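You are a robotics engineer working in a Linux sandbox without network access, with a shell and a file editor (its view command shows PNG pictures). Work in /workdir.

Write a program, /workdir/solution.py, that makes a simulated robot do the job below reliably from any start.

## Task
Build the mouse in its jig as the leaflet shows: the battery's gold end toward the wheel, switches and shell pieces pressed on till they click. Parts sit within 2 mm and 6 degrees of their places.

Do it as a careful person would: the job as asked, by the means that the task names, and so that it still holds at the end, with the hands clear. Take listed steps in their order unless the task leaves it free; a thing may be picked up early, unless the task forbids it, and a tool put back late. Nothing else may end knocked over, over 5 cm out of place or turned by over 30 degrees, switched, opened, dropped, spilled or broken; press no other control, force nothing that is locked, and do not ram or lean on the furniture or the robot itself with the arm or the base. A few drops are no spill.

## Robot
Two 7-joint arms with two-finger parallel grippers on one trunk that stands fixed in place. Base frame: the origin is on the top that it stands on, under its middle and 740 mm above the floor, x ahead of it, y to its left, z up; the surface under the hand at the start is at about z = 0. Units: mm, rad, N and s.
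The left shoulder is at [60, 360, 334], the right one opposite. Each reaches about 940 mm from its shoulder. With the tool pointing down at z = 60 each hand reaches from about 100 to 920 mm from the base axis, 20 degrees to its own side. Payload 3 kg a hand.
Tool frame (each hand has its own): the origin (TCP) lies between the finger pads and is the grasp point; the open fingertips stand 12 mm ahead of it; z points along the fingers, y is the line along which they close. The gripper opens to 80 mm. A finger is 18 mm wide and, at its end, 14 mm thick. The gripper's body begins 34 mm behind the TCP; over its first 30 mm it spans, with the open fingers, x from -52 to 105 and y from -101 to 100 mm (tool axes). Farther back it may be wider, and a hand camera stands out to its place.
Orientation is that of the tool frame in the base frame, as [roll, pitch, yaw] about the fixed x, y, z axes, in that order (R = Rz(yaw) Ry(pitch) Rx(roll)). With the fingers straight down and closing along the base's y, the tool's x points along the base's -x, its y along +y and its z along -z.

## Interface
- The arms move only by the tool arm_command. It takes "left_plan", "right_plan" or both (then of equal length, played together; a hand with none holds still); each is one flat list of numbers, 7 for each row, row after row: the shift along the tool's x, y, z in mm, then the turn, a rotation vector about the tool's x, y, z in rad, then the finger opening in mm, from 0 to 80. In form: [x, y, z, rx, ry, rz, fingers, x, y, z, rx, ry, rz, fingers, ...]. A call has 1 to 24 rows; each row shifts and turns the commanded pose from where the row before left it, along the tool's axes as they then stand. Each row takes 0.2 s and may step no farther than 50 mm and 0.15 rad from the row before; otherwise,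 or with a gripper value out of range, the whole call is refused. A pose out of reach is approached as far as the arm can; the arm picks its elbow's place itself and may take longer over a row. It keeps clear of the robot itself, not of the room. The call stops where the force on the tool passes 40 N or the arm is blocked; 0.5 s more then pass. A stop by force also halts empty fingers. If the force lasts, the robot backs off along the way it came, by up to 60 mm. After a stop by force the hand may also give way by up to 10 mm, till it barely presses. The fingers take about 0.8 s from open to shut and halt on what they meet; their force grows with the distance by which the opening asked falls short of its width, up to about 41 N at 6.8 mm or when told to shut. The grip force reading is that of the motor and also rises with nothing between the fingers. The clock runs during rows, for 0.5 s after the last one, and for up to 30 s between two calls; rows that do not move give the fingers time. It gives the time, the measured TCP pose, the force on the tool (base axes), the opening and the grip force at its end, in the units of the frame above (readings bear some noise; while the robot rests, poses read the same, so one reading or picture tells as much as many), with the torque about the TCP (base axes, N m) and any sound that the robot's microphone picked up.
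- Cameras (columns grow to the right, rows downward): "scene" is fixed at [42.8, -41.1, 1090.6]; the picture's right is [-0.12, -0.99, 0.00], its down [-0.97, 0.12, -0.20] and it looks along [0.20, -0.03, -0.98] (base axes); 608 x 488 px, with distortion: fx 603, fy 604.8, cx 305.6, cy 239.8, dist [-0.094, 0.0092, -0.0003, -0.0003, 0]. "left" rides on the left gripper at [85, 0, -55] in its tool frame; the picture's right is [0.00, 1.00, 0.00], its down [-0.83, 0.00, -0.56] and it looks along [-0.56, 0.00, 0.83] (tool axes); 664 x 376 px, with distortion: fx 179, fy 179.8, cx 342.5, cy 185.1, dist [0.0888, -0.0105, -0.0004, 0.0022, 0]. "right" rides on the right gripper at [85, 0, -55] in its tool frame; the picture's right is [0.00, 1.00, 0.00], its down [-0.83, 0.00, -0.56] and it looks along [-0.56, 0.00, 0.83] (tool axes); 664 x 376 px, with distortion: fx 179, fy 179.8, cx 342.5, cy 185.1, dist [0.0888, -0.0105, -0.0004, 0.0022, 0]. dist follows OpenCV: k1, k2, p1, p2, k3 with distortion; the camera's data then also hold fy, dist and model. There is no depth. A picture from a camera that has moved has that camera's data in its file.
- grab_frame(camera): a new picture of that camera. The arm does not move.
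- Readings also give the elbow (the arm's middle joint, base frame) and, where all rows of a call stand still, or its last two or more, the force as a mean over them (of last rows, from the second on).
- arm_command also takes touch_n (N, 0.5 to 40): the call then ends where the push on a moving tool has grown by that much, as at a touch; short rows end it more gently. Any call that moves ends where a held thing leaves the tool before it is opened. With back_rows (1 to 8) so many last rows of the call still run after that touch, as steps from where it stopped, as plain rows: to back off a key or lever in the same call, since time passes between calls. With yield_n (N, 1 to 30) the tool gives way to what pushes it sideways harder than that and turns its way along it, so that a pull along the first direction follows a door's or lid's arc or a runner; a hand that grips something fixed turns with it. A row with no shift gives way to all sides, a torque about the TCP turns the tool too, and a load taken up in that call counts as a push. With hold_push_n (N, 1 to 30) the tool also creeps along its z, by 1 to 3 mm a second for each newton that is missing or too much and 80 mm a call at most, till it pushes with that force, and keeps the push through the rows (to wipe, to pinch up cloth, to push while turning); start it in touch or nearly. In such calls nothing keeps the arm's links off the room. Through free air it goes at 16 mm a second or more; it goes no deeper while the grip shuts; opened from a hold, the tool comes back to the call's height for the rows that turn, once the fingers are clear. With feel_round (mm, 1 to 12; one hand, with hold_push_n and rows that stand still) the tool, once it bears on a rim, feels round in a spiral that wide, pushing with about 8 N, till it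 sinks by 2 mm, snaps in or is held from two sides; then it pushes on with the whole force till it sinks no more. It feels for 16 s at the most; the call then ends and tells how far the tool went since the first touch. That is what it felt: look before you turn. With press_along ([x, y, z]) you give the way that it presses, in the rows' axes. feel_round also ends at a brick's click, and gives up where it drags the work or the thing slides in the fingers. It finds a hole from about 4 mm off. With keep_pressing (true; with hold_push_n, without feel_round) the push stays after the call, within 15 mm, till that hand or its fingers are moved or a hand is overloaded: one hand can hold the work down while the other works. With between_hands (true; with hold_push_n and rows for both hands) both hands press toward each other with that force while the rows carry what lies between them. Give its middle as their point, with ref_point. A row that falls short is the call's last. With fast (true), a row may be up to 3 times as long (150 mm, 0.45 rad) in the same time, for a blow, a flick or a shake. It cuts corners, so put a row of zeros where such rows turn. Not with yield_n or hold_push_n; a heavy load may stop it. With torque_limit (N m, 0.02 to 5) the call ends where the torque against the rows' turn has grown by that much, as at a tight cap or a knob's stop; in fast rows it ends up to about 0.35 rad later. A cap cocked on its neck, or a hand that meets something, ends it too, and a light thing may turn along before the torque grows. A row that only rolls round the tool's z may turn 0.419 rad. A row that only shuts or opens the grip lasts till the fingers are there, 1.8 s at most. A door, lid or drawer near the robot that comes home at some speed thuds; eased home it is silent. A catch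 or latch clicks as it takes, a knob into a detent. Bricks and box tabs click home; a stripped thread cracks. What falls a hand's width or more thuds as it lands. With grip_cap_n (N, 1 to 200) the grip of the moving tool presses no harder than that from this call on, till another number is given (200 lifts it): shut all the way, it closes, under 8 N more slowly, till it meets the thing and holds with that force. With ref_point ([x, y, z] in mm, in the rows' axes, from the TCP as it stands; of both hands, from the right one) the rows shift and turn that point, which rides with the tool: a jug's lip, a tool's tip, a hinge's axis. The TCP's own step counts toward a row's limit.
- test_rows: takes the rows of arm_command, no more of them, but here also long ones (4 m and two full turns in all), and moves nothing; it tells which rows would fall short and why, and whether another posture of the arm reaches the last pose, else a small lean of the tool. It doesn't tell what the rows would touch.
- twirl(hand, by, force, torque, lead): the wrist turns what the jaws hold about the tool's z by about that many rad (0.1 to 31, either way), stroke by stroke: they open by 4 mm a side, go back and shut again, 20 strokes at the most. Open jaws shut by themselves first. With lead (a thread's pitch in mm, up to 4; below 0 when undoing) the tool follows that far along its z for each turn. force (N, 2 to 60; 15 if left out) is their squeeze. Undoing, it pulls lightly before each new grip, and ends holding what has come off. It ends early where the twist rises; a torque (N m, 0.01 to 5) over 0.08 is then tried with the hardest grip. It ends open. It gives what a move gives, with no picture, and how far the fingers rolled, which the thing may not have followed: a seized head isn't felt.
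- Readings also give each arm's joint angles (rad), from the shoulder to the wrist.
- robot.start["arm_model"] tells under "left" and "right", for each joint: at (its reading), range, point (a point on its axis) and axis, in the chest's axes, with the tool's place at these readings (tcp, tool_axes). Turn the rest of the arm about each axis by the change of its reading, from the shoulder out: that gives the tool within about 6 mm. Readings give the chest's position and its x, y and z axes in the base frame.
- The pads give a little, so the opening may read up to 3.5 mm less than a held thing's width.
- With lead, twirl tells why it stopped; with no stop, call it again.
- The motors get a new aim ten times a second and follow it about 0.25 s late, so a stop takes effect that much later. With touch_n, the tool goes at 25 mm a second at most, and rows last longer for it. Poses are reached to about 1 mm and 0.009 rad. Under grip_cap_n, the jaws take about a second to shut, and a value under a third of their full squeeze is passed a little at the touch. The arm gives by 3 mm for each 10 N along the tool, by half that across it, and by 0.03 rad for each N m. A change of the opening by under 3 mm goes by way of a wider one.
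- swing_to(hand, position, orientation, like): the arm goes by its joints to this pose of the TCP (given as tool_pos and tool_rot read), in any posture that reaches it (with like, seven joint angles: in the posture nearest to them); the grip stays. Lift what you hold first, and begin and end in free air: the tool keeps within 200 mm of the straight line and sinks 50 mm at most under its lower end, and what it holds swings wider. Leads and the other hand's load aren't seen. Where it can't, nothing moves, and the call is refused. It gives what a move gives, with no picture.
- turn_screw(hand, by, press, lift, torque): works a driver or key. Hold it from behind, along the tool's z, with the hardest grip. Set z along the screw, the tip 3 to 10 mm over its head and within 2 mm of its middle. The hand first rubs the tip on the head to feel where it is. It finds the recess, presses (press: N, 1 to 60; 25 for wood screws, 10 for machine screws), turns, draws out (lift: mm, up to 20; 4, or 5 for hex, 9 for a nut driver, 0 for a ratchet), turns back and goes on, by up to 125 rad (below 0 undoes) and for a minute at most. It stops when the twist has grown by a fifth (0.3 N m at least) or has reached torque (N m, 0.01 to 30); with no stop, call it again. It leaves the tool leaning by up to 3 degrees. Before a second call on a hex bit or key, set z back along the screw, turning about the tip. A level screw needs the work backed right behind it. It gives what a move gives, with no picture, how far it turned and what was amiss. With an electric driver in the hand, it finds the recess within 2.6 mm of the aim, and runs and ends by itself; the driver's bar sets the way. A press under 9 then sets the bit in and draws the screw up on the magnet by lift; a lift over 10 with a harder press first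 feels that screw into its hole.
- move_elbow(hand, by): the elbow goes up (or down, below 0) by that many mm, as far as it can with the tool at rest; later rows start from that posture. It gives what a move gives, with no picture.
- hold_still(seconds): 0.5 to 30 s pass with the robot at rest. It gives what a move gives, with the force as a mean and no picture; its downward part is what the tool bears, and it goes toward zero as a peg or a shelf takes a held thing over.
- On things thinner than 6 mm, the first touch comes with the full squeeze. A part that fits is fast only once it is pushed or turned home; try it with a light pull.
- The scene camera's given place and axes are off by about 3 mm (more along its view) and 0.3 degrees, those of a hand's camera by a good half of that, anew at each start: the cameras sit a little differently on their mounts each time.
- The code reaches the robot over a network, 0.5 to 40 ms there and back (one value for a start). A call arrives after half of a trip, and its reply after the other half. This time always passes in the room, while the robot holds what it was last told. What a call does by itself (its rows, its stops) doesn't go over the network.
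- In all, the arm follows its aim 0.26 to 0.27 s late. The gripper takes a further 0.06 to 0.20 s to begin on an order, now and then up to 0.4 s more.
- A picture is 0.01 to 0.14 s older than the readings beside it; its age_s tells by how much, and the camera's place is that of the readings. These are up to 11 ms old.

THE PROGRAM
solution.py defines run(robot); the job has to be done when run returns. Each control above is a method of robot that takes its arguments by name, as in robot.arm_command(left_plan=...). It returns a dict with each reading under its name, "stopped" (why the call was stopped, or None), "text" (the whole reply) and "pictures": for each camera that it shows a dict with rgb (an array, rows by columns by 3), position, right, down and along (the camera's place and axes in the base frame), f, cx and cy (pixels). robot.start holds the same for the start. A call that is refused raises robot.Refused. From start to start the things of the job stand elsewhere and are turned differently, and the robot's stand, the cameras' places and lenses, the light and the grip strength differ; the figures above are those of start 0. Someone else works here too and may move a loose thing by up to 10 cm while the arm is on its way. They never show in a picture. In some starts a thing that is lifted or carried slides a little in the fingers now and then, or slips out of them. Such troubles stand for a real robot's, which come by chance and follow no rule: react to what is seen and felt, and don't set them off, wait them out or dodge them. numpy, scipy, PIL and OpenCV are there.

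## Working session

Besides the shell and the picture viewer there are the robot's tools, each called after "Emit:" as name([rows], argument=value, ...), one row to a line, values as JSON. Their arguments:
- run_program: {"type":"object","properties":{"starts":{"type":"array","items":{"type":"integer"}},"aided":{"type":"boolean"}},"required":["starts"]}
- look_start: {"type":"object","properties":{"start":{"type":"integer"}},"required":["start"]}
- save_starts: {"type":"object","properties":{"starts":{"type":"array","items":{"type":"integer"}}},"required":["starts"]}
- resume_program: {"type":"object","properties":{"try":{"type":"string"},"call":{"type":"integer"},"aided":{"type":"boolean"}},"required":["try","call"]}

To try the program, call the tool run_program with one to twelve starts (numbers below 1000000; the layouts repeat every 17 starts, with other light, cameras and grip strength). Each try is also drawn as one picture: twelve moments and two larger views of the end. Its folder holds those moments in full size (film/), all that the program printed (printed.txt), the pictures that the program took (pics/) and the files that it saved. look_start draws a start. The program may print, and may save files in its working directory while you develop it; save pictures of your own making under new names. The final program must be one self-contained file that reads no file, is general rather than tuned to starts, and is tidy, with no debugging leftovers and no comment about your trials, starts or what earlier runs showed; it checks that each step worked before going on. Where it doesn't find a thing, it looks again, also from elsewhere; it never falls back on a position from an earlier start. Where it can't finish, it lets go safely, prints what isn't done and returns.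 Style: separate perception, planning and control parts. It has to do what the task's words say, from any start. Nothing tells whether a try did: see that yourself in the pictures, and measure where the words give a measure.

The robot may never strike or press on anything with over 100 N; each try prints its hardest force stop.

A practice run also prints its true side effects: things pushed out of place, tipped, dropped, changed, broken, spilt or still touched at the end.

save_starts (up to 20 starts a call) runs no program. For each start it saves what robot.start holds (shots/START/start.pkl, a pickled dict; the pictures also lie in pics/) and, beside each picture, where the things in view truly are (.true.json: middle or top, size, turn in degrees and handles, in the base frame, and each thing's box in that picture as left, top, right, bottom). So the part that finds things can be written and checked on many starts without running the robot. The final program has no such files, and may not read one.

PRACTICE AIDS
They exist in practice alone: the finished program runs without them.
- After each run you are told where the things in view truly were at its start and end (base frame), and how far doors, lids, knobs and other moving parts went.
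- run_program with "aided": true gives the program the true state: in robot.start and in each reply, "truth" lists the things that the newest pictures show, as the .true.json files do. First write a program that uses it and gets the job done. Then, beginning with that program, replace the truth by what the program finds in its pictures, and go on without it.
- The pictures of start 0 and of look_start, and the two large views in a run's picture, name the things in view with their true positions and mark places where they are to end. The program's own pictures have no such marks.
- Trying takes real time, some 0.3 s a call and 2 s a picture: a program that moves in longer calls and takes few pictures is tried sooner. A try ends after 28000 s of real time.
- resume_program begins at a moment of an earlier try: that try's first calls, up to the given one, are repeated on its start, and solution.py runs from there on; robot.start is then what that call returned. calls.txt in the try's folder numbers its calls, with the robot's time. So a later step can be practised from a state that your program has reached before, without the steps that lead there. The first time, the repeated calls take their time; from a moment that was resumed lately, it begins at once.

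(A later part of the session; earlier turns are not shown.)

```bash
cd /workdir && wc -l src/*.py && cat src/62_builder.py
```

```text
    97 src/00_head.py
    84 src/10_mesh.py
   251 src/15_parts.py
    36 src/17_hand.py
   249 src/20_view.py
    75 src/22_calib.py
   249 src/24_fit.py
   212 src/26_survey.py
   203 src/40_kin.py
   270 src/42_grasp.py
   481 src/44_plan.py
   185 src/60_arm.py
   270 src/61_scout.py
   411 src/62_builder.py
  3073 total
# =============================================================================
# CONTROL: building the mouse
# =============================================================================

class Builder:
    """Fits the parts one after the other, and makes sure of each."""

    def __init__(self, robot):
        readings = dict(robot.start)
        chest = np.array(readings["chest position"])
        room = Room([readings["arm_model"][side]["point"][0] + chest for side in ("left", "right")])
        self.ear = Ear()
        self.arms = left, right = [Arm(robot, side, readings, room, self.ear) for side in ("left", "right")]
        left.other, right.other = right, left
        self.bench = Bench(room)
        self.planner = Planner(self.bench, self.arms)
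        self.scout = Scout(robot, self.arms, self.bench, self.planner)
        self.placed = set()
        self.glances, self.portraits = [], []
        self.stumbles = 0
        self.unsettled = self.balked = False

    def pick(self, find, approach):
        arm, tool = approach.arm, approach.path[-1]
        arm.other.park()
        arm.opening = approach.opening
        arm.follow(approach, 2)
        tool = shifted(tool, Z * max(0.3 - self.bench.finger_height(tool[None], approach.opening)[0], 0))
        picture = arm.picture()
        again = find_near(find.kind, [picture], find.pose, self.bench.scenery([find]), sway=(0, 0, 0.1), leeway=TIGHT)
        print('  again', round(again.quality, 2), round(drift(again, find, picture.pose), 2), 'cost', round(approach.cost, 1))
        if again.quality < 0.25 and not find.steady or drift(again, find, picture.pose) > 1.5:
            find.sure = False
            arm.travel(approach.path[0])
            raise Setback("it is no longer where it was seen")
        if not self.grasp(arm, tool, approach, find):
            find.sure = False
            arm.travel(*approach.path[1::-1], step=20)
            raise Setback("the fingers missed it")
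        self.scout.forget(find)
        self.stumbles = 0
        arm.travel(approach.lift, approach.path[0], step=20)
        return arm

    def grasp(self, arm, tool, approach, find):
        """Closes the fingers on a part at a tool pose close ahead, and tells whether they hold it."""
        spare = max(1.5 - self.bench.finger_height(tool[None], approach.opening)[0], 0)
        arm.travel(shifted(tool, 15 * approach.retreat), rest=2)
        arm.glide(shifted(tool, 12 * approach.retreat))
        arm.glide(shifted(tool, spare * Z))
        if np.linalg.norm(arm.force) > 8:
            print('  bumped', arm.force)
            arm.reach.refused.append(arm.joints)
            return False
        if spare:
            arm.move(shifted(arm.aim, Z * min(tool[2, 3] - arm.pose[2, 3], 0)), step=0.4, rest=1, touch_n=3)
        arm.set_fingers(0, GENTLE if approach.makeshift else GRIP)
        print('  grasp', arm.side, dstr(arm.pose, tool), 'width', arm.width, 'of', round(approach.width, 1), arm.force, round(spare, 1))
        if arm.width < EMPTY or abs(arm.width - approach.width + 1) > 2.5 and not approach.makeshift:
            find.misses += arm.width < EMPTY
            arm.reach.refused.append(arm.joints)
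            arm.set_fingers(max(approach.opening, arm.width + RELEASE + 1))
            return False
        error = apply(inverse(tool), arm.pose[:3, 3]) * (1, 0, 1)
        held = squared(find.kind, shifted(inverse(tool) @ find.pose, -error), approach.width)
        arm.held, self.glances, self.portraits = Find(find.kind, held, quality=1.0), [], []
        return True

    def find_held(self, arm, pictures):
        leeway = (2, 0.5, 2, 0.01, 0.1, 0.01) if len(pictures) > 1 else TIGHT
        find = find_near(arm.held.kind, pictures, arm.held.pose, self.bench.things(), arm.side,
                         reach=(4, 2, 4), sway=(0.1, 0.4, 0.1), leeway=leeway)
        print('  held', len(pictures), dstr(find.pose, arm.held.pose, find.kind.shape.centre), round(find.evidence), round(find.quality, 2), arm.width)
        return find

    def has_slid(self, arm):
        """Whether the hand's own camera sees the part otherwise than in all its glances since the part last moved."""
        find = self.find_held(arm, [arm.picture()])
        slid = min(drift(find, other, arm.camera.mount) for other in [arm.held, *self.glances]) > 1.2
        self.glances += [find] * bool(slid)
        return slid

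    def check_hold(self, arm, width):
        if abs(arm.width - width) > 0.35 or self.has_slid(arm):
            raise Setback("it slid in the fingers")

    def meet(self, hold, visit, stages=None):
        visit.arm.park()
        hold.arm.swing(hold.postures[-1], hold.path[-1])
        visit.arm.follow(visit, stages)

    def inspect(self, arm):
        """Measures with both hands' cameras how the part lies in the fingers."""
        pictures = [arm.picture()]
        for _ in range(2):
            cameras = [apply(inverse(picture.hands[arm.side][1]), picture.pose[:3, 3]) for picture in pictures]
            self.meet(*needed(self.planner.inspection(arm, cameras), "it cannot be shown to the other hand"))
            pictures.append(arm.other.picture())
            arm.other.travel(backed(arm.other.aim, STAND_OFF))
        before, arm.held = arm.held, self.find_held(arm, pictures)
        self.glances *= bool(mismatch(before.kind, before.pose, arm.held.pose) < 0.8)
        self.glances.append(self.find_held(arm, pictures[:1]))
        self.portraits = pictures[1:]

    def pass_on(self, give, take):
        """Hands a part over, but balks once if it seems to have slid; gives the arm that then holds it."""
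        giver, taker = give.arm, take.arm
        taker.opening = take.opening
        self.meet(give, take, 2)
        pictures = [giver.picture(), taker.picture()]
        moved = mismatch(giver.held.kind, self.find_held(giver, pictures).pose, giver.held.pose)
        self.balked = moved > 2 and not self.balked
        print('  moved', round(moved, 2), self.balked)
        if self.balked:
            taker.travel(take.path[0])
            return giver
        giver.held = self.find_held(giver, pictures + self.portraits)
        part = Find(giver.held.kind, giver.pose @ giver.held.pose)
        if not self.grasp(taker, part.pose @ take.grasp, take, part):
            taker.travel(backed(taker.aim, 20), backed(taker.aim, STAND_OFF), step=20)
            raise Setback("the other hand missed it")
        giver.release()
        giver.travel(backed(giver.aim, 20), backed(giver.aim, STAND_OFF), step=20)
        return taker

    def lay_down(self, arm, step=None):
        lay = needed(self.planner.laying(arm, step), "it cannot be laid down")
        arm.other.park()
        arm.follow(lay, 1)
        arm.travel(shifted(lay.path[-1], 12 * Z), rest=1)
        arm.move(shifted(lay.path[-1], -8 * Z), step=0.85, touch_n=3)
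        kind, place = arm.held.kind, apply(arm.pose, arm.held.centre)
        print('  laid', LOG.n, place.round(), dstr(arm.pose, lay.path[-1]), (arm.pose @ arm.held.pose)[2, :3])
        arm.release()
        arm.travel(backed(arm.aim, 2), backed(arm.aim, 5))
        arm.set_fingers(arm.opening + 2.5 * RELEASE)
        arm.travel(backed(arm.aim, 15), raised(backed(arm.aim, 15)), step=15)
        return place, kind

    def rake(self, find, approach, stroke):
        arm, tool = approach.arm, approach.path[-1]
        arm.other.park()
        arm.opening = approach.opening
        arm.follow(approach, 2)
        self.scout.forget(find)
        arm.travel(shifted(tool, 20 * approach.retreat), rest=3)
        arm.glide(shifted(tool, 17 * approach.retreat))
        arm.glide(tool)
        arm.move(shifted(tool, stroke), step=4, touch_n=8)
        arm.travel(shifted(arm.aim, 35 * approach.retreat), approach.path[0], step=20)
        self.scout.examine(find.centre + stroke, find.kind)

    def relocate(self, find, step=None):
        """Carries a part to a free spot, or first measures it for that, and tells whether it can be grasped at all."""
        approach = self.planner.makeshift_pick(find)
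        if approach and not find.sure:
            self.scout.review(find)
        elif approach:
            arm = self.pick(find, approach)
            had_room = np.linalg.norm((find.centre - self.bench.free_spot())[:2]) < 25
            self.scout.examine(*self.lay_down(arm, step if had_room else None))
        return approach is not None

    def make_room(self, find, step):
        """Moves a part that lies awkwardly to a better spot, or else a part that is in its way."""
        neighbours = self.bench.around(find, 1, 45)
        doubtful = [other for other in neighbours if not other.sure]
        for other in doubtful:
            self.scout.review(other)
        if doubtful or self.relocate(find, step):
            return
        if mismatch(step.kind, find.pose, self.bench.goal(step)) < 7:
            self.scout.forget(find)
            self.placed.add(step)
            raise Setback("it lies askew in its seat")
        if any(map(self.relocate, neighbours)):
            return
        raking = self.planner.raking(find)
        if raking:
            self.rake(find, *raking)
        elif not any(map(self.relocate, self.bench.around(find, 45, 110))):
            find.sure = False
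            raise Setback("there is no room to grasp it")

    def take_up(self, step):
        for _ in range(6):
            find = self.scout.locate(step.kind)
            approach = self.planner.pick(find, step)
            if not approach:
                self.make_room(find, step)
                continue
            self.planner.tried[step].append(inverse(find.pose) @ approach.path[-1])
            arm = self.pick(find, approach)
            if not approach.makeshift:
                return arm
            self.scout.examine(*self.lay_down(arm, step))
        raise Setback("there is no room to grasp it")

    def fetch(self, step):
        """Gets the part into a hand, held so that it can be seated; gives that hand's way to the seat."""
        arm = next((arm for arm in self.arms if arm.held), None)
        doubtful = arm is not None
        self.stumbles += doubtful
        self.planner.seat_grasps.cache_clear()
        for _ in range(7):
            arm = arm or self.take_up(step)
            if doubtful or step.kind in STEMMED or self.has_slid(arm):
                self.inspect(arm)
            known = arm.held.kind is step.kind and arm.held.quality > 0.2 and self.stumbles < 3
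            approach = known and self.planner.seating(arm, step)
            if approach:
                return approach
            meeting = known and self.planner.meeting(arm, step)
            if meeting:
                arm, doubtful = self.pass_on(*meeting), True
            else:
                self.scout.examine(*self.lay_down(arm, step if known else None))
                arm, doubtful = None, False
        raise Setback("no grasp was found with which it can be seated")

    def seat(self, step, approach):
        arm, width = approach.arm, approach.arm.width
        goal = twin_nearest(step.kind, self.bench.entry(step, 0), approach.path[-1] @ arm.held.pose)
        arm.other.park()
        arm.follow(approach, 1)
        self.check_hold(arm, width)
        above = self.bench.base[:3, :3] @ (0, -step.berth, max(step.lead, 7) + 8)
        hover = shifted(goal, above) @ inverse(arm.held.pose)
        arm.travel(hover, rest=1)
        print('  hover', LOG.n, arm.side, pstr(inverse(arm.held.pose)))
        self.check_hold(arm, width)
        arm.glide(shifted(hover, -2 * Z))
        snaps = self.ear.snaps
        self.insert(arm, step, goal)
        if step.clicks and not step.drop and self.ear.snaps == snaps:
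            arm.move(shifted(goal, -6 * Z) @ inverse(arm.held.pose), step=0.7, touch_n=PUSH)
            print('   push', dstr(arm.pose @ arm.held.pose, goal, step.foot), vars(self.ear))
        if step.tuck:
            start = shifted(arm.aim, 0.7 * Z)
            arm.move(start, shifted(start, -step.tuck * self.bench.base[:3, 1]), step=0.5, rest=1, touch_n=3)
        self.placed.add(step)
        arm.release()
        self.lift_off(arm)

    @staticmethod
    def lift_off(arm):
        arm.travel(*(shifted(arm.aim, height * Z) for height in (1, 3, 6, 12, 20)), raised(shifted(arm.aim, 20 * Z)))

    def insert(self, arm, step, goal):
        """Lowers the part till it touches, again and again round the place, till it sinks into its seat."""
        tool, target = goal @ inverse(arm.held.pose), apply(goal, step.foot)
        hole, error = Hole(self.bench.base[:3, :3], step.doubt), np.zeros(3)
        width, snaps = arm.width, self.ear.snaps
        for attempt in range(18):
            aim = hole.likeliest() - error
            arm.glide(shifted(tool, aim + Z * (step.lead + 1.5)))
            arm.move(shifted(tool, aim + Z * (step.drop - 1.5)), step=0.7, touch_n=min(4 + 2 * attempt, 8))
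            foot = apply(arm.pose @ arm.held.pose, step.foot) - target
            print('   poke', foot @ self.bench.base[:3, :3], *vars(self.ear).values(), arm.width)
            if self.ear.snaps > snaps or foot[2] < step.gate:
                return
            if abs(arm.width - width) > 1.2:
                raise Setback("it turned in the fingers")
            hole.missed(foot)
            error += 0.4 * ((foot - aim) * (1, 1, 0) - error)
        raise Setback("it did not go into its seat")

    def press(self, step, approach, error):
        """Presses a part, which is off its place by this much, home with the shut fingers."""
        height = np.linalg.norm(error)
        arm, tool = approach.arm, approach.path[-1]
        arm.other.park()
        arm.opening = 0.0
        arm.follow(approach, 1)
        arm.travel(shifted(tool, Z * (height + 16)), rest=2)
        arm.glide(shifted(tool, Z * (height + 8)))
        arm.move(shifted(tool, -6 * Z), step=0.85, touch_n=PUSH if step.kind in (SWITCH, *SHELLS) else GENTLE)
        if not step.clicks:
            print('   touch', dstr(arm.pose, tool), error @ self.bench.base[:3, :3])
            self.rub(arm, step, error)
        print('   press', step.kind.name, LOG.n, dstr(arm.pose, tool), vars(self.ear), apply(inverse(self.bench.base), tool[:3, 3]), tool[:3, 2])
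        self.lift_off(arm)

    def rub(self, arm, step, error):
        """Drags a loose part under the fingertips toward its place, and to and fro, so that it settles."""
        arm.move(rest=3, hold_push_n=RUB)
        across, along = self.bench.base[:3, :2].T
        goal = shifted(arm.aim, np.clip(-1.6 * error, -5, 5) * (1, 1, 0) - step.tuck * along)
        sways = (0,) if step.kind is WHEEL else (0, 1.8, -1.8, 0)
        arm.move(*(shifted(goal, sway * across) for sway in sways), step=0.8, hold_push_n=RUB)

    def unfastened(self):
        """How many of the parts that are in and should click have not done so, or have come off again."""
        return sum(step.clicks for step in self.placed) - self.ear.snaps + self.ear.pops

    def refasten(self, spare=0):
        """Presses the fitted parts, the slender ones first, till all that have come off have clicked again."""
        for step in sorted(reversed(self.bench.fitted), key=lambda step: step.kind not in (NOSE, KEY)):
            for _ in range(4):
                pops = self.ear.pops
                approach = step.clicks and self.unfastened() > spare and self.planner.pressing(step)
                if approach:
                    self.press(step, approach, np.zeros(3))
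                if self.ear.pops == pops:
                    break

    def is_home(self, step, find, offset, angle, pressed):
        """Whether a part sits well. Once something has popped off, a missing click may be another part's."""
        if step.clicks:
            return self.unfastened() <= 0 or pressed and self.ear.pops and find.quality > 0.5 and offset < 1.2
        return find.quality > 0.3 and offset < 1.7 and angle < 0.1

    def take_stock(self, step):
        """After a setback, sees where the board is and where a part has fallen, which may be into its own seat."""
        self.unsettled = False
        self.scout.follow_board()
        for arm in self.arms:
            lost, arm.lost = arm.lost, None
            if lost and not arm.other.held and lost.kind in self.bench.missing():
                self.scout.last_seen = lost.centre
                self.scout.seek(lost.kind)
                for find in self.bench.known(step.kind):
                    if mismatch(step.kind, find.pose, self.bench.goal(step)) < 4:
                        self.scout.forget(find)
                        self.placed.add(step)

    def fit(self, step):
        """Puts a part in its place, presses it home if need be, and makes sure that it sits there."""
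        print(LOG.n, step.kind.name, dump(self), clock())
        if self.unsettled:
            self.take_stock(step)
        if step not in self.placed:
            self.seat(step, self.fetch(step))
        for pressed in range(3):
            for find in self.scout.checks(step):
                goal = Find(step.kind, self.bench.goal(step))
                offset, angle = np.linalg.norm(find.centre - goal.centre), separation(find.pose, goal.pose)[1]
                if self.is_home(step, find, offset, angle, pressed):
                    self.bench.fitted[step] = goal if step.clicks else find
                    return
                if step.clicks and find.quality > 0.5:
                    break
            if find.quality < 0.45 or offset > 6 or angle > (0.3 if step.clicks else 0.6) or pressed == 2:
                break
            self.refasten(spare=step.clicks)
            approach = needed(self.planner.pressing(step), "there is no room to press it")
            self.press(step, approach, find.centre - goal.centre)
        self.placed.remove(step)
        self.scout.last_seen = goal.centre
        if find.quality > 0.8:
            self.bench.loose.append(replace(find, sure=True))
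        raise Setback("it does not sit in its place")

    def recover(self):
        """Brings both hands into free air."""
        self.unsettled = True
        for arm in sorted(self.arms, key=lambda arm: arm.held is not None):
            arm.aim = arm.pose
            if separation(arm.pose, arm.other.pose)[0] < STAND_OFF:
                arm.move(backed(arm.aim, STAND_OFF), step=20)
            elif arm.pose[2, 3] < CARRY_HEIGHT - 5:
                arm.move(raised(arm.aim), step=15)

    def persist(self, job, tries):
        """Tries a job till it works; the last setback is passed on."""
        for _ in range(tries - 1):
            try:
                return job()
            except Setback as reason:
                print('!!', LOG.n, reason, LOG.setback())
                print(f"Trying again, since {reason}.")
                with contextlib.suppress(Setback):
                    self.recover()
        return job()

    def build(self):
        self.persist(self.scout.find_board, 3)
        self.scout.survey()
        for step in STEPS:
            self.persist(functools.partial(self.fit, step), 14)
            for earlier in self.scout.displaced():
                del self.bench.fitted[earlier]
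                self.persist(functools.partial(self.fit, earlier), 10)
            self.persist(self.refasten, 3)
            print(f"The {step.kind.name} is in its place.")

    def finish(self):
        """Lays down what is still held and takes the hands away."""
        self.recover()
        for arm in self.arms:
            if arm.held:
                self.lay_down(arm)
        for arm in self.arms:
            arm.park()


def run(robot):
    builder = Builder(robot)
    try:
        builder.build()
        if builder.unfastened() > 0:
            print(f"All parts are in, but {builder.unfastened()} came off and did not click again.")
        else:
            print("The mouse is built.")
    except (Setback, Defeat, robot.Refused) as reason:
        names = [step.kind.name for step in builder.bench.unfitted()]
        print(f"Stopped at the {names[0]}: {reason}. Not fitted: {', '.join(names)}.")
    try:
        builder.persist(builder.finish, 3)
    except (Setback, Defeat, robot.Refused) as reason:
        print(f"The hands could not be taken away: {reason}.")
```

```bash
cd /workdir && cat src/61_scout.py src/60_arm.py src/00_head.py; cat dev_a.py; cat dev_t.py
```

```text
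# =============================================================================
# CONTROL: looking for things
# =============================================================================

CLOSE = 105.0
MEDIUM = 150.0
FAR = 180.0
PATIENCE = 2700.0
# The hand's heading and lean, and where the jig then lies in the tool frame.
CALIBRATION_VIEWS = ((0.3, -0.3, ((55, 100, 79), (95, 0, 79), (55, -100, 79))),
                     (-1.3, 0, ((0, 0, 79), (50, 0, 137), (20, 60, 97))),
                     (-2.8, -0.3, ((55, 100, 79), (95, 0, 79), (55, -100, 79), (20, 0, 79))))


def from_above(directions):
    return 4 * (1 - directions[:, 2])


class Scout:
    """Carries the hands' cameras about and keeps the bench up to date."""

    def __init__(self, robot, arms, bench, planner):
        self.robot, self.arms, self.bench, self.planner = robot, arms, bench, planner
        self.last_seen = None
        self.mouse_pictures = []

    def clear_view(self):
        for arm in self.arms:
            high = raised(pose(DOWN, arm.pose[:3, 3]), 340)
            arm.move(high, shifted(high, X * min(450 - high[0, 3], 0)))
        for arm in sorted(self.arms, key=lambda arm: -arm.pose[1, 3] * np.sign(arm.kin.shoulder[1])):
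            arm.park()

    def overviews(self):
        """Pictures of the whole table: from the scene camera, then from each hand held high."""
        data = self.robot.grab_frame(camera="scene")["pictures"]["scene"]
        yield Picture(data, stated_pose(data))
        for arm in self.arms:
            arm.travel(pose(turn(Y * 0.4) @ DOWN, arm.aim[:3, 3] * (0.95, 0.25, 0.75)))
            picture = arm.picture()
            arm.park()
            yield picture

    def find_board(self):
        """Finds the jig, and by its pins the true places of the hands' cameras."""
        self.clear_view()
        self.bench.set_jig(needed(next((jig for jig in map(find_jig, self.overviews()) if jig is not None), None),
                                  "the jig was not found"))
        self.bench.set_jig(needed(find_jig(self.look(self.bench.jig[:3, 3], from_above, 200)), "the jig was not found"))
        for arm in self.arms:
            arm.other.park()
            if self.calibrate(arm) < 15:
                raise Setback("the jig's pins were not found")

    def calibrate(self, arm):
        shots, side = [], np.sign(arm.kin.shoulder[1])
        for heading, lean, places in CALIBRATION_VIEWS:
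            rotation = turn(Z * side * heading) @ turn(Y * lean) @ DOWN
            tools = np.array([raised(pose(rotation, self.bench.jig[:3, 3] - rotation @ place), 85) for place in places])
            for tool in tools[self.planner.hand_clearance(tools) > 10]:
                approach = cheapest(self.planner.approaches(arm, [[tool]], [0], arm.other.balls))
                if approach:
                    arm.follow(approach)
                    shots.append(arm.shot())
        jig, sightings = arm.camera.calibrate(shots, self.bench.jig)
        self.bench.set_jig(jig)
        print('  calibrated', arm.side, sightings, pstr(jig), pstr(arm.camera.error))
        return sightings

    def follow_board(self):
        """Sees by the mouse whether the work board has been pushed, with all that lies on it."""
        base, picture = self.bench.base, self.look(self.bench.base[:3, 3], from_above, MEDIUM)
        mouse = find_near(self.bench.mouse(), [picture], base, [], reach=(50, 50, 0), sway=(0, 0, 0.2),
                          leeway=SLIDING * (50, 50, 1, 1, 1, 5))
        print('  board', LOG.n, dstr(mouse.pose, base), round(mouse.quality, 2))
        if mouse.quality > 0.7 and separation(mouse.pose, base)[0] > 3:
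            self.bench.move_board(mouse.pose @ inverse(base))

    def look(self, target, price, distance):
        if self.arms[0].readings["time"] > PATIENCE:
            raise Defeat("it has taken too long")
        for _ in range(4):
            approach = self.planner.viewpoint(target, distance, price)
            try:
                if approach:
                    approach.arm.other.park()
                    approach.arm.follow(approach)
                    return approach.arm.picture()
            except Setback as e:
                print('  !!', e, approach.postures)
                approach.arm.move(shifted(approach.arm.aim, 30 * Z))
        raise Setback("no camera can be brought there")

    def look_aside(self, target, pictures, marks=None, without=(), distance=CLOSE):
        """A close picture at a clear angle to the others, from where the marks are not hidden."""
        marks = np.r_[target[:2], self.bench.level(target) + 2][None] if marks is None else marks

        def cost(directions):
            angles = np.arccos(np.clip(directions @ unit([p.pose[:3, 3] - target for p in pictures]).T, -1, 1))
            return 3 * np.square(angles - 1).sum(1) + 1.5 * self.bench.hiding(marks, directions, without)

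        return self.look(target, cost, distance)

    def look_twice(self, find, target):
        above = self.look(target, from_above, CLOSE)
        return [above, self.look_aside(target, [above], find.marks, [find])]

    def examine(self, place, sought=None):
        """Looks closely at a place and notes the parts that lie there."""
        pictures = [self.look(place, from_above, CLOSE)]
        ground, kinds = GroundMap(pictures[0], self.bench), dict.fromkeys(step.kind for step in self.bench.unfitted())
        for spot in itertools.islice(iter(lambda: ground.spot_at(place), None), 3):
            find = None
            for count, any_way in ((2, False), (3, False), (3, True))[:3 if spot.weight > 35 else 1]:
                if len(pictures) < count:
                    pictures.append(self.look_aside(place, pictures))
                fresh = ground.identify(spot, pictures, kinds, sought, any_way)
                find = max(fresh, find, key=merit) if any_way else fresh
                if find and find.quality > 0.72:
                    break
            print('  examined', LOG.n, place.round(), round(spot.weight), len(pictures), any_way, find and (find.kind.name, find.centre.round(1), round(float(find.quality), 2)))
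            if find is None:
                break
            find.sure = np.linalg.norm(find.centre - place) < 20
            self.bench.add(find)
        return ground

    def search(self, sought, half_width, reach=np.inf):
        """Looks over the table, outward from where a part was last seen, for one kind or for all that is missing."""
        def wanted():
            return [sought] * (len(self.bench.known(sought)) <= count) if sought else self.bench.missing()

        count = len(self.bench.known(sought))
        hunt = Hunt(self.bench, self.last_seen * (1, 1, 0), half_width, reach)
        while wanted() and len(hunt.examined) < 30:
            (promise, place), target = hunt.best_lead(wanted()), hunt.next_target()
            if target is None and (place is None or np.isfinite(reach) and promise < 0.8):
                return
            with contextlib.suppress(Setback):
                if promise > 1.2 or target is None:
                    hunt.examined.append(place)
                    hunt.add(self.examine(place, sought), place)
                else:
                    hunt.give_up(target)
                    hunt.add(GroundMap(self.look(target, from_above, FAR), self.bench), target)

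    def survey(self):
        """Finds all the parts. The wheel comes in a stand, where it is looked at when its turn comes."""
        self.bench.loose = [Find(WHEEL, self.bench.jig @ WHEEL_STAND)]
        self.last_seen = self.bench.jig[:3, 3]
        self.search(None, 390)

    def measure(self, find):
        fresh = find_near(find.kind, self.look_twice(find, find.centre), find.pose, self.bench.scenery([find]),
                          reach=(5, 5, 0), sway=(0, 0, 0.3), leeway=RESTING)
        return replace(fresh, sure=True)

    def review(self, find):
        """Measures a loose part anew, and forgets it if it is no longer there."""
        fresh = self.measure(find)
        print('  review', LOG.n, dstr(fresh.pose, find.pose, find.kind.shape.centre), round(fresh.quality, 2))
        self.forget(find)
        fresh.steady = mismatch(find.kind, fresh.pose, find.pose) < 1.5
        fresh.misses = find.misses * fresh.steady
        if fresh.misses > 1:
            self.bench.phantoms.append(fresh)
        elif fresh.quality > (0.4 if fresh.steady else np.clip(0.8 * find.quality, 0.4, 0.6)):
            self.bench.loose.append(fresh)

    def forget(self, find):
        self.bench.loose.remove(find)
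        self.last_seen = find.centre

    def seek(self, kind):
        """Looks ever more widely for one more part of a kind, and tells whether it was found."""
        count = len(self.bench.known(kind))
        searches = [lambda: self.search(kind, 560, 120), lambda: self.search(kind, 390),
                    self.survey_anew, lambda: self.search(kind, 560), lambda: self.search_mouse(kind, 0.58)]
        over_mouse = np.linalg.norm((self.last_seen - self.bench.base[:3, 3])[:2]) < 90
        searches.insert(1 if over_mouse else 2, lambda: self.search_mouse(kind, 0.75))
        if kind is WHEEL:
            self.search_stand()
        while searches and len(self.bench.known(kind)) <= count:
            searches.pop(0)()
        return len(self.bench.known(kind)) > count

    def locate(self, kind):
        """A loose part of this kind, seen from close by."""
        for attempt in range(8):
            if not self.bench.known(kind) and not self.seek(kind):
                break
            find = self.bench.known(kind)[-1]
            if find.sure:
                return find
            self.review(find)
            if attempt and not self.bench.known(kind):
                self.bench.phantoms.append(find)
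        raise Defeat("it was not found")

    def survey_anew(self):
        """Finds all the parts again, since one may have been moved or taken for another."""
        self.bench.loose, self.bench.phantoms = self.bench.known(WHEEL), []
        self.search(None, 390)

    def search_stand(self):
        """Looks whether the wheel has fallen back into its stand."""
        stand = Find(WHEEL, self.bench.jig @ WHEEL_STAND)
        find = self.measure(stand)
        print('  in stand', LOG.n, dstr(find.pose, stand.pose), round(float(find.quality), 2))
        self.bench.loose += [find] * bool(find.quality > 0.7)

    def search_mouse(self, kind, least_quality):
        """Looks for a part that has fallen onto the mouse: three pictures suggest where, two more must bear it out."""
        middle, things, finds = apply(self.bench.base, DECK * Z), self.bench.things(), []
        pictures = [self.look(middle, from_above, MEDIUM)]
        places = apply(self.bench.base, lattice(20, 30, 60, 0))
        places = [place for place in places if may_have_colours(pictures[0], place + DECK * Z, kind)]
        places.sort(key=lambda place: np.linalg.norm(place - self.last_seen))
        while places and len(pictures) < 5:
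            pictures.append(self.look_aside(middle, pictures, middle[None] + 20 * Z, distance=130))
        for step in self.bench.unfitted():
            if places and step.kind is kind:
                find = find_near(kind, pictures, shifted(self.bench.goal(step), 2 * Z), things)
                print('  in seat', LOG.n, dstr(find.pose, self.bench.goal(step)), round(float(find.quality), 2))
                if find.quality > (0.5 if kind in SHELLS else 0.75):
                    self.bench.loose.append(replace(find, sure=True))
                    return
        for place, height in itertools.product(places, (4, 15)):
            guess = find_lying(kind, pictures[:3], place + height * Z, 14, things, True)
            find = judge(kind, views_of(pictures[3:], guess.centre, 1.3 * kind.shape.radius, things=things), guess.pose)
            print('  in mouse', LOG.n, apply(inverse(self.bench.base), find.centre).round(), round(float(guess.quality), 2), round(float(find.quality), 2))
            if min(guess.quality, find.quality) > least_quality and self.bench.is_possible(find):
                finds.append(replace(find, sure=True))
                if find.quality > 0.75:
                    break
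        self.bench.loose += sorted(finds, key=merit)[-1:]

    def checks(self, step):
        """Finds the mouse, which has play in the jig, and the newest part in it: from two sides, then from four."""
        part = Find(step.kind, self.bench.goal(step))
        target = (part.centre + self.bench.base[:3, 3]) / 2
        pictures = self.mouse_pictures = self.look_twice(part, target)
        for count in (2, 4):
            while len(pictures) < count:
                pictures.append(self.look_aside(target, pictures, part.marks))
            others = [(HOLDERS, self.bench.jig), (step.kind.shape, part.pose)]
            mouse = find_near(self.bench.mouse(), pictures, self.bench.base, others,
                              reach=(3, 3, 0), sway=(0, 0, 0.031), leeway=SLIDING, fine=True)
            self.bench.move_base(mouse.pose)
            scene = step.kind, pictures, self.bench.goal(step), self.bench.things()
            find = find_near(*scene)
            if step.clicks:
                seated = find_near(*scene, reach=(0, 0, 0), sway=(0, 0, 0), leeway=TIGHT)
                find = seated if seated.quality > 0.8 * find.quality else find
            print('  base', LOG.n, pstr(inverse(self.bench.jig) @ mouse.pose), round(mouse.quality, 2), 'placed', dstr(inverse(mouse.pose) @ find.pose, inverse(mouse.pose) @ self.bench.goal(step), step.kind.shape.centre), round(find.quality, 2), truly(find))
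            yield find

    def displaced(self):
        """The steps whose parts lie loosely in the mouse and, by the last check's pictures, are no longer in place."""
        steps = []
        for step, part in self.bench.fitted.items():
            if step.kind in (WHEEL, BATTERY, WEIGHT):
                things = self.bench.things([part])
                directions = unit([picture.pose[:3, 3] - part.centre for picture in self.mouse_pictures])
                if self.bench.hiding(part.marks, directions, [part]).min() < 0.5:
                    find = find_near(step.kind, self.mouse_pictures, part.pose, things,
                                     reach=(1, 1, 0), sway=(0, 0, 0), leeway=RESTING)
                    print('   still', step.kind.name, round(find.quality, 2), dstr(find.pose, part.pose))
                    steps += [step] * bool(find.quality < 0.4 or np.linalg.norm(find.centre - part.centre) > 1.5)
        return steps
# =============================================================================
# CONTROL: moving the arms
# =============================================================================

GRIP = 25.0
PUSH = 12.0
GENTLE = 7.0
RUB = 5.0
EMPTY = 0.55


class Setback(Exception):
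    """A step did not work; it may be tried again."""


class Defeat(Exception):
    """There is no use in trying again."""


def needed(plan, complaint):
    if plan is None:
        raise Setback(complaint)
    return plan


class Ear:
    """Counts how often a part has snapped home, and how often one has popped off again."""

    def __init__(self):
        self.snaps = self.pops = 0

    def hear(self, sounds):
        self.snaps += sounds.count("snap")
        self.pops += sounds.count("pop")


class Arm:
    """One arm with its gripper and camera."""

    def __init__(self, robot, side, readings, room, ear):
        self.robot, self.side, self.readings, self.ear = robot, side, readings, ear
        self.kin = Kinematics(readings["arm_model"][side], np.array(readings["chest position"]))
        self.reach = Reach(self.kin, room)
        self.other = None
        self.aim = self.pose
        self.opening = min(80.0, self.width)
        self.camera = HandCamera()
        self.held = self.lost = None
        self.bumps = 0
        self.gentle = False

    def read(self, name):
        return np.array(self.readings[f"{self.side}_{name}"], float)

    @property
    def pose(self):
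        return pose(Rotation.from_euler("xyz", self.read("tool_rot")).as_matrix(), self.read("tool_pos"))

    @property
    def joints(self):
        return self.read("joint angles")

    @property
    def width(self):
        return float(self.read("grip_width"))

    @property
    def force(self):
        return self.read("contact_force")

    @property
    def balls(self):
        return self.kin.balls(self.joints)[0]

    def call(self, control, **arguments):
        reply = getattr(self.robot, control)(**arguments)
        self.readings.update(reply)
        self.ear.hear(str(reply.get("heard")))
        stopped = reply["stopped"] or ""
        self.bumps += any(word in stopped for word in ("passed its limit", "blocked"))
        if self.bumps > 4:
            self.bumps = 0
            raise Defeat(f"the {self.side} arm keeps meeting things")
        for arm in (self, self.other):
            if arm.held and (arm.width < EMPTY or arm is self and "left the tool" in stopped):
                arm.held, arm.lost, self.aim = None, Find(arm.held.kind, arm.pose @ arm.held.pose), self.pose
                raise Setback("it slipped out of the fingers")
        return reply

    def rows(self, targets, step):
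        rows, at = [], self.aim
        for target in targets:
            shift = target[:3, 3] - at[:3, 3]
            twist = turn_vector(at[:3, :3].T @ target[:3, :3])
            count = int(max(np.linalg.norm(shift) / step, np.linalg.norm(twist) / 0.14)) + 1
            for i in range(count):
                axes = at[:3, :3] @ turn(twist * i / count)
                rows.append([*(axes.T @ shift / count), *(twist / count), self.opening])
            at = target
        return rows

    def move(self, *targets, step=45.0, rest=0, **options):
        """Goes straight through the targets and returns why it stopped early, or None."""
        rows = self.rows(targets, step) + [[0] * 6 + [self.opening]] * rest
        self.aim = targets[-1].copy() if targets else self.aim
        for first in range(0, len(rows), 24):
            plan = [float(v) for row in rows[first:first + 24] for v in row]
            reply = self.call("arm_command", **{f"{self.side}_plan": plan}, **options)
            stopped = reply["stopped"] or ("out of reach" if "out of reach" in reply["text"] else None)
            if stopped or "hold_push_n" in options:
                self.aim = self.pose
            if stopped:
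                return stopped
        return None

    def travel(self, *targets, **options):
        stopped = self.move(*targets, **options)
        if stopped:
            self.reach.refused.append(self.joints)
            raise Setback(f"the {self.side} arm stopped on its way: {stopped}")

    def set_fingers(self, opening, force=None):
        self.opening = float(np.clip(opening, 0, 80))
        self.gentle = force == GENTLE if force else self.gentle
        self.move(rest=2, **({"grip_cap_n": force} if force else {}))

    def release(self):
        """Stops pushing, opens a little, and opens further if the fingers have come to straddle something."""
        self.held = None
        if self.pose[2, 3] > self.aim[2, 3] + 0.4:
            self.move(shifted(self.aim, Z * (self.pose[2, 3] - self.aim[2, 3])))
        self.set_fingers(self.width + RELEASE + 1)
        if self.width > self.opening + 1:
            self.set_fingers(self.width + RELEASE)

    def swing_straight(self, joints, target):
        """Goes by the joints to a posture; where that is refused, the tool traces the same way."""
        try:
            reply = self.call("swing_to", hand=self.side, position=target[:3, 3].tolist(), like=joints.tolist(),
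                              orientation=Rotation.from_matrix(target[:3, :3]).as_euler("xyz").tolist())
        except self.robot.Refused:
            between = np.linspace(self.joints, joints, 3 + int(np.abs(joints - self.joints).max() / 0.12))[1:-1]
            self.reach.refused.append(joints)
            self.travel(*self.kin.forward(between)[0], target, rest=1)
            self.reach.refused.pop()
            return
        self.aim = self.pose if reply["stopped"] else target.copy()
        if reply["stopped"]:
            self.reach.refused.append(joints)
            raise Setback(f"the {self.side} arm stopped in a swing: {reply['stopped']}")

    def swing(self, joints, target):
        """Goes by the joints to a posture, round whatever is in the way."""
        way = self.reach.way(self.joints, joints, self.other.balls)
        if way is None:
            self.reach.refused.append(joints)
            raise Setback(f"the {self.side} arm finds no free way")
        for via in way[:-1]:
            self.swing_straight(via, self.kin.forward(via)[0][0])
        self.swing_straight(joints, target)

    def park(self):
        """Waits beside the work board, out of the other arm's way."""
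        target = pose(DOWN, self.kin.shoulder * (1, 1, 0) + (320, np.sign(self.kin.shoulder[1]) * 110, 470))
        if separation(self.pose, target)[0] > 20:
            self.swing(self.reach.postures([[target]])[0][0, 0], target)

    def follow(self, approach, stages=None):
        self.swing(approach.postures[0], approach.path[0])
        if self.gentle and not self.held:
            self.set_fingers(self.opening, GRIP)
        if approach.path[1:stages]:
            self.travel(*approach.path[1:stages], rest=1)

    def glide(self, target):
        """Goes a short way by the joints, which ends more exactly than a straight move."""
        self.swing_straight(self.kin.solve(target, [self.joints], 8, relax=False)[0][0], target)

    def shot(self):
        data = self.robot.grab_frame(camera=self.side)["pictures"][self.side]
        hands = {arm.side: (arm.width, arm.pose) for arm in (self, self.other)}
        return {**data, "side": self.side, "tool": self.pose, "hands": hands}

    def picture(self):
        return self.camera.picture(self.shot())
"""Builds the wireless mouse in its jig with a two-armed robot."""

import contextlib
import functools
import itertools
from dataclasses import astuple, dataclass, field, replace

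import cv2
import numpy as np
from scipy import ndimage
from scipy.optimize import least_squares
from scipy.spatial import ConvexHull, cKDTree
from scipy.spatial.transform import Rotation


# =============================================================================
# GEOMETRY (millimetres and radians; a pose is a 4 x 4 matrix)
# =============================================================================

X, Y, Z = np.eye(3)
DOWN = np.diag([-1.0, 1.0, -1.0])


def unit(v):
    v = np.asarray(v, float)
    return v / np.maximum(np.linalg.norm(v, axis=-1, keepdims=True), 1e-12)


def turn(vector):
    return Rotation.from_rotvec(vector).as_matrix()


def turn_vector(matrix):
    return Rotation.from_matrix(matrix).as_rotvec()


def pose(rotation=None, position=(0, 0, 0)):
    result = np.eye(4)
    if rotation is not None:
        result[:3, :3] = rotation
    result[:3, 3] = position
    return result


def inverse(p):
    return pose(p[:3, :3].T, -p[:3, :3].T @ p[:3, 3])


def apply(p, points):
    return np.asarray(points, float) @ p[:3, :3].T + p[:3, 3]


def apply_each(poses, points):
    return points @ poses[:, :3, :3].transpose(0, 2, 1) + poses[:, None, :3, 3]


def shifted(p, shift):
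    result = np.array(p)
    result[..., :3, 3] += shift
    return result


def turned_about(p, vector, point):
    rotation = turn(vector)
    return pose(rotation, point - rotation @ point) @ p


def difference(a, b):
    """The shift and the turn that lead from pose b to pose a, in the common axes."""
    return a[:3, 3] - b[:3, 3], turn_vector(a[:3, :3] @ b[:3, :3].T)


def halfway(a, b):
    shift, twist = difference(a, b)
    return pose(turn(twist / 2) @ b[:3, :3], b[:3, 3] + shift / 2)


def separation(a, b):
    return tuple(float(np.linalg.norm(d)) for d in difference(a, b))


def tool_axes(along, closing):
    along = unit(along)
    closing = unit(closing - along * np.dot(closing, along))
    return np.column_stack([np.cross(closing, along), closing, along])


def box_distance(points, low, high):
    """Signed distance to a box whose edges follow the axes."""
    d = np.maximum(np.asarray(low) - points, points - np.asarray(high))
    return np.linalg.norm(np.maximum(d, 0), axis=-1) + np.minimum(d.max(axis=-1), 0)


def segment_distance(points, a, b):
    a, b = np.asarray(a, float), np.asarray(b, float)
    share = np.clip((points - a) @ (b - a) / np.dot(b - a, b - a), 0, 1)
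    return np.linalg.norm(points - a - share[..., None] * (b - a), axis=-1)
import sys; sys.path.insert(0,'/workdir')
from drv import *
def run(robot):
    out=sys.stdout; sys.stdout=open('out.txt','w',1)
    try: lib.run(Logged(robot))
    except Exception: traceback.print_exc(file=sys.stdout)
    print(lib.LOG.n,clock()); sys.stdout=out
    L=open('out.txt').readlines(); print(''.join([l[:110].rstrip()+'\n' for l in L if l.startswith('!!')][-12:]+L[-2:]))
import sys; sys.path.insert(0,'/workdir')
from drv import *
def trials(b):
    b.persist(b.scout.find_board,3); b.scout.survey()
    def button(step):
        print(lib.LOG.n,step.kind.name,dump(b),clock())
        if b.unsettled: b.take_stock(step)
        a=b.fetch(step); w=a.arm.width; a.arm.other.park(); a.arm.follow(a,1); b.check_hold(a.arm,w); print('  READY',pstr(inverse(a.arm.held.pose)))
        b.scout.examine(*b.lay_down(a.arm))
    def nose(step):
        print(lib.LOG.n,step.kind.name,dump(b),clock())
        if b.unsettled: b.take_stock(step)
        b.planner.tried[step]=b.planner.tried[step][-1:]
        arm=b.take_up(step); s=1 if arm.side=='left' else -1
        spot=b.bench.free_spot(); t=pose(turn(X*-s*0.9)@DOWN,spot+Z*72)
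        a=cheapest(b.planner.approaches(arm,[[raised(t,150),t]],[0],arm.other.balls)); arm.follow(a)
        arm.release(); arm.travel(raised(t,150)); b.scout.last_seen=spot; print('  DROPPED')
    for i in range(3): b.persist(lambda:button(STEPS[10]),6)
    for i in range(9): b.persist(lambda:nose(STEPS[9]),6)
def run(robot):
    out=sys.stdout; sys.stdout=open('out.txt','w',1)
    L=Logged(robot); L.limit=640
    try: trials(Builder(L))
    except Exception: traceback.print_exc(file=sys.stdout)
    print(lib.LOG.n,clock()); sys.stdout=out
    L=open('out.txt').readlines(); print(''.join([l[:110].rstrip()+'\n' for l in L if l.startswith('!!')][-12:]+L[-2:]))
```

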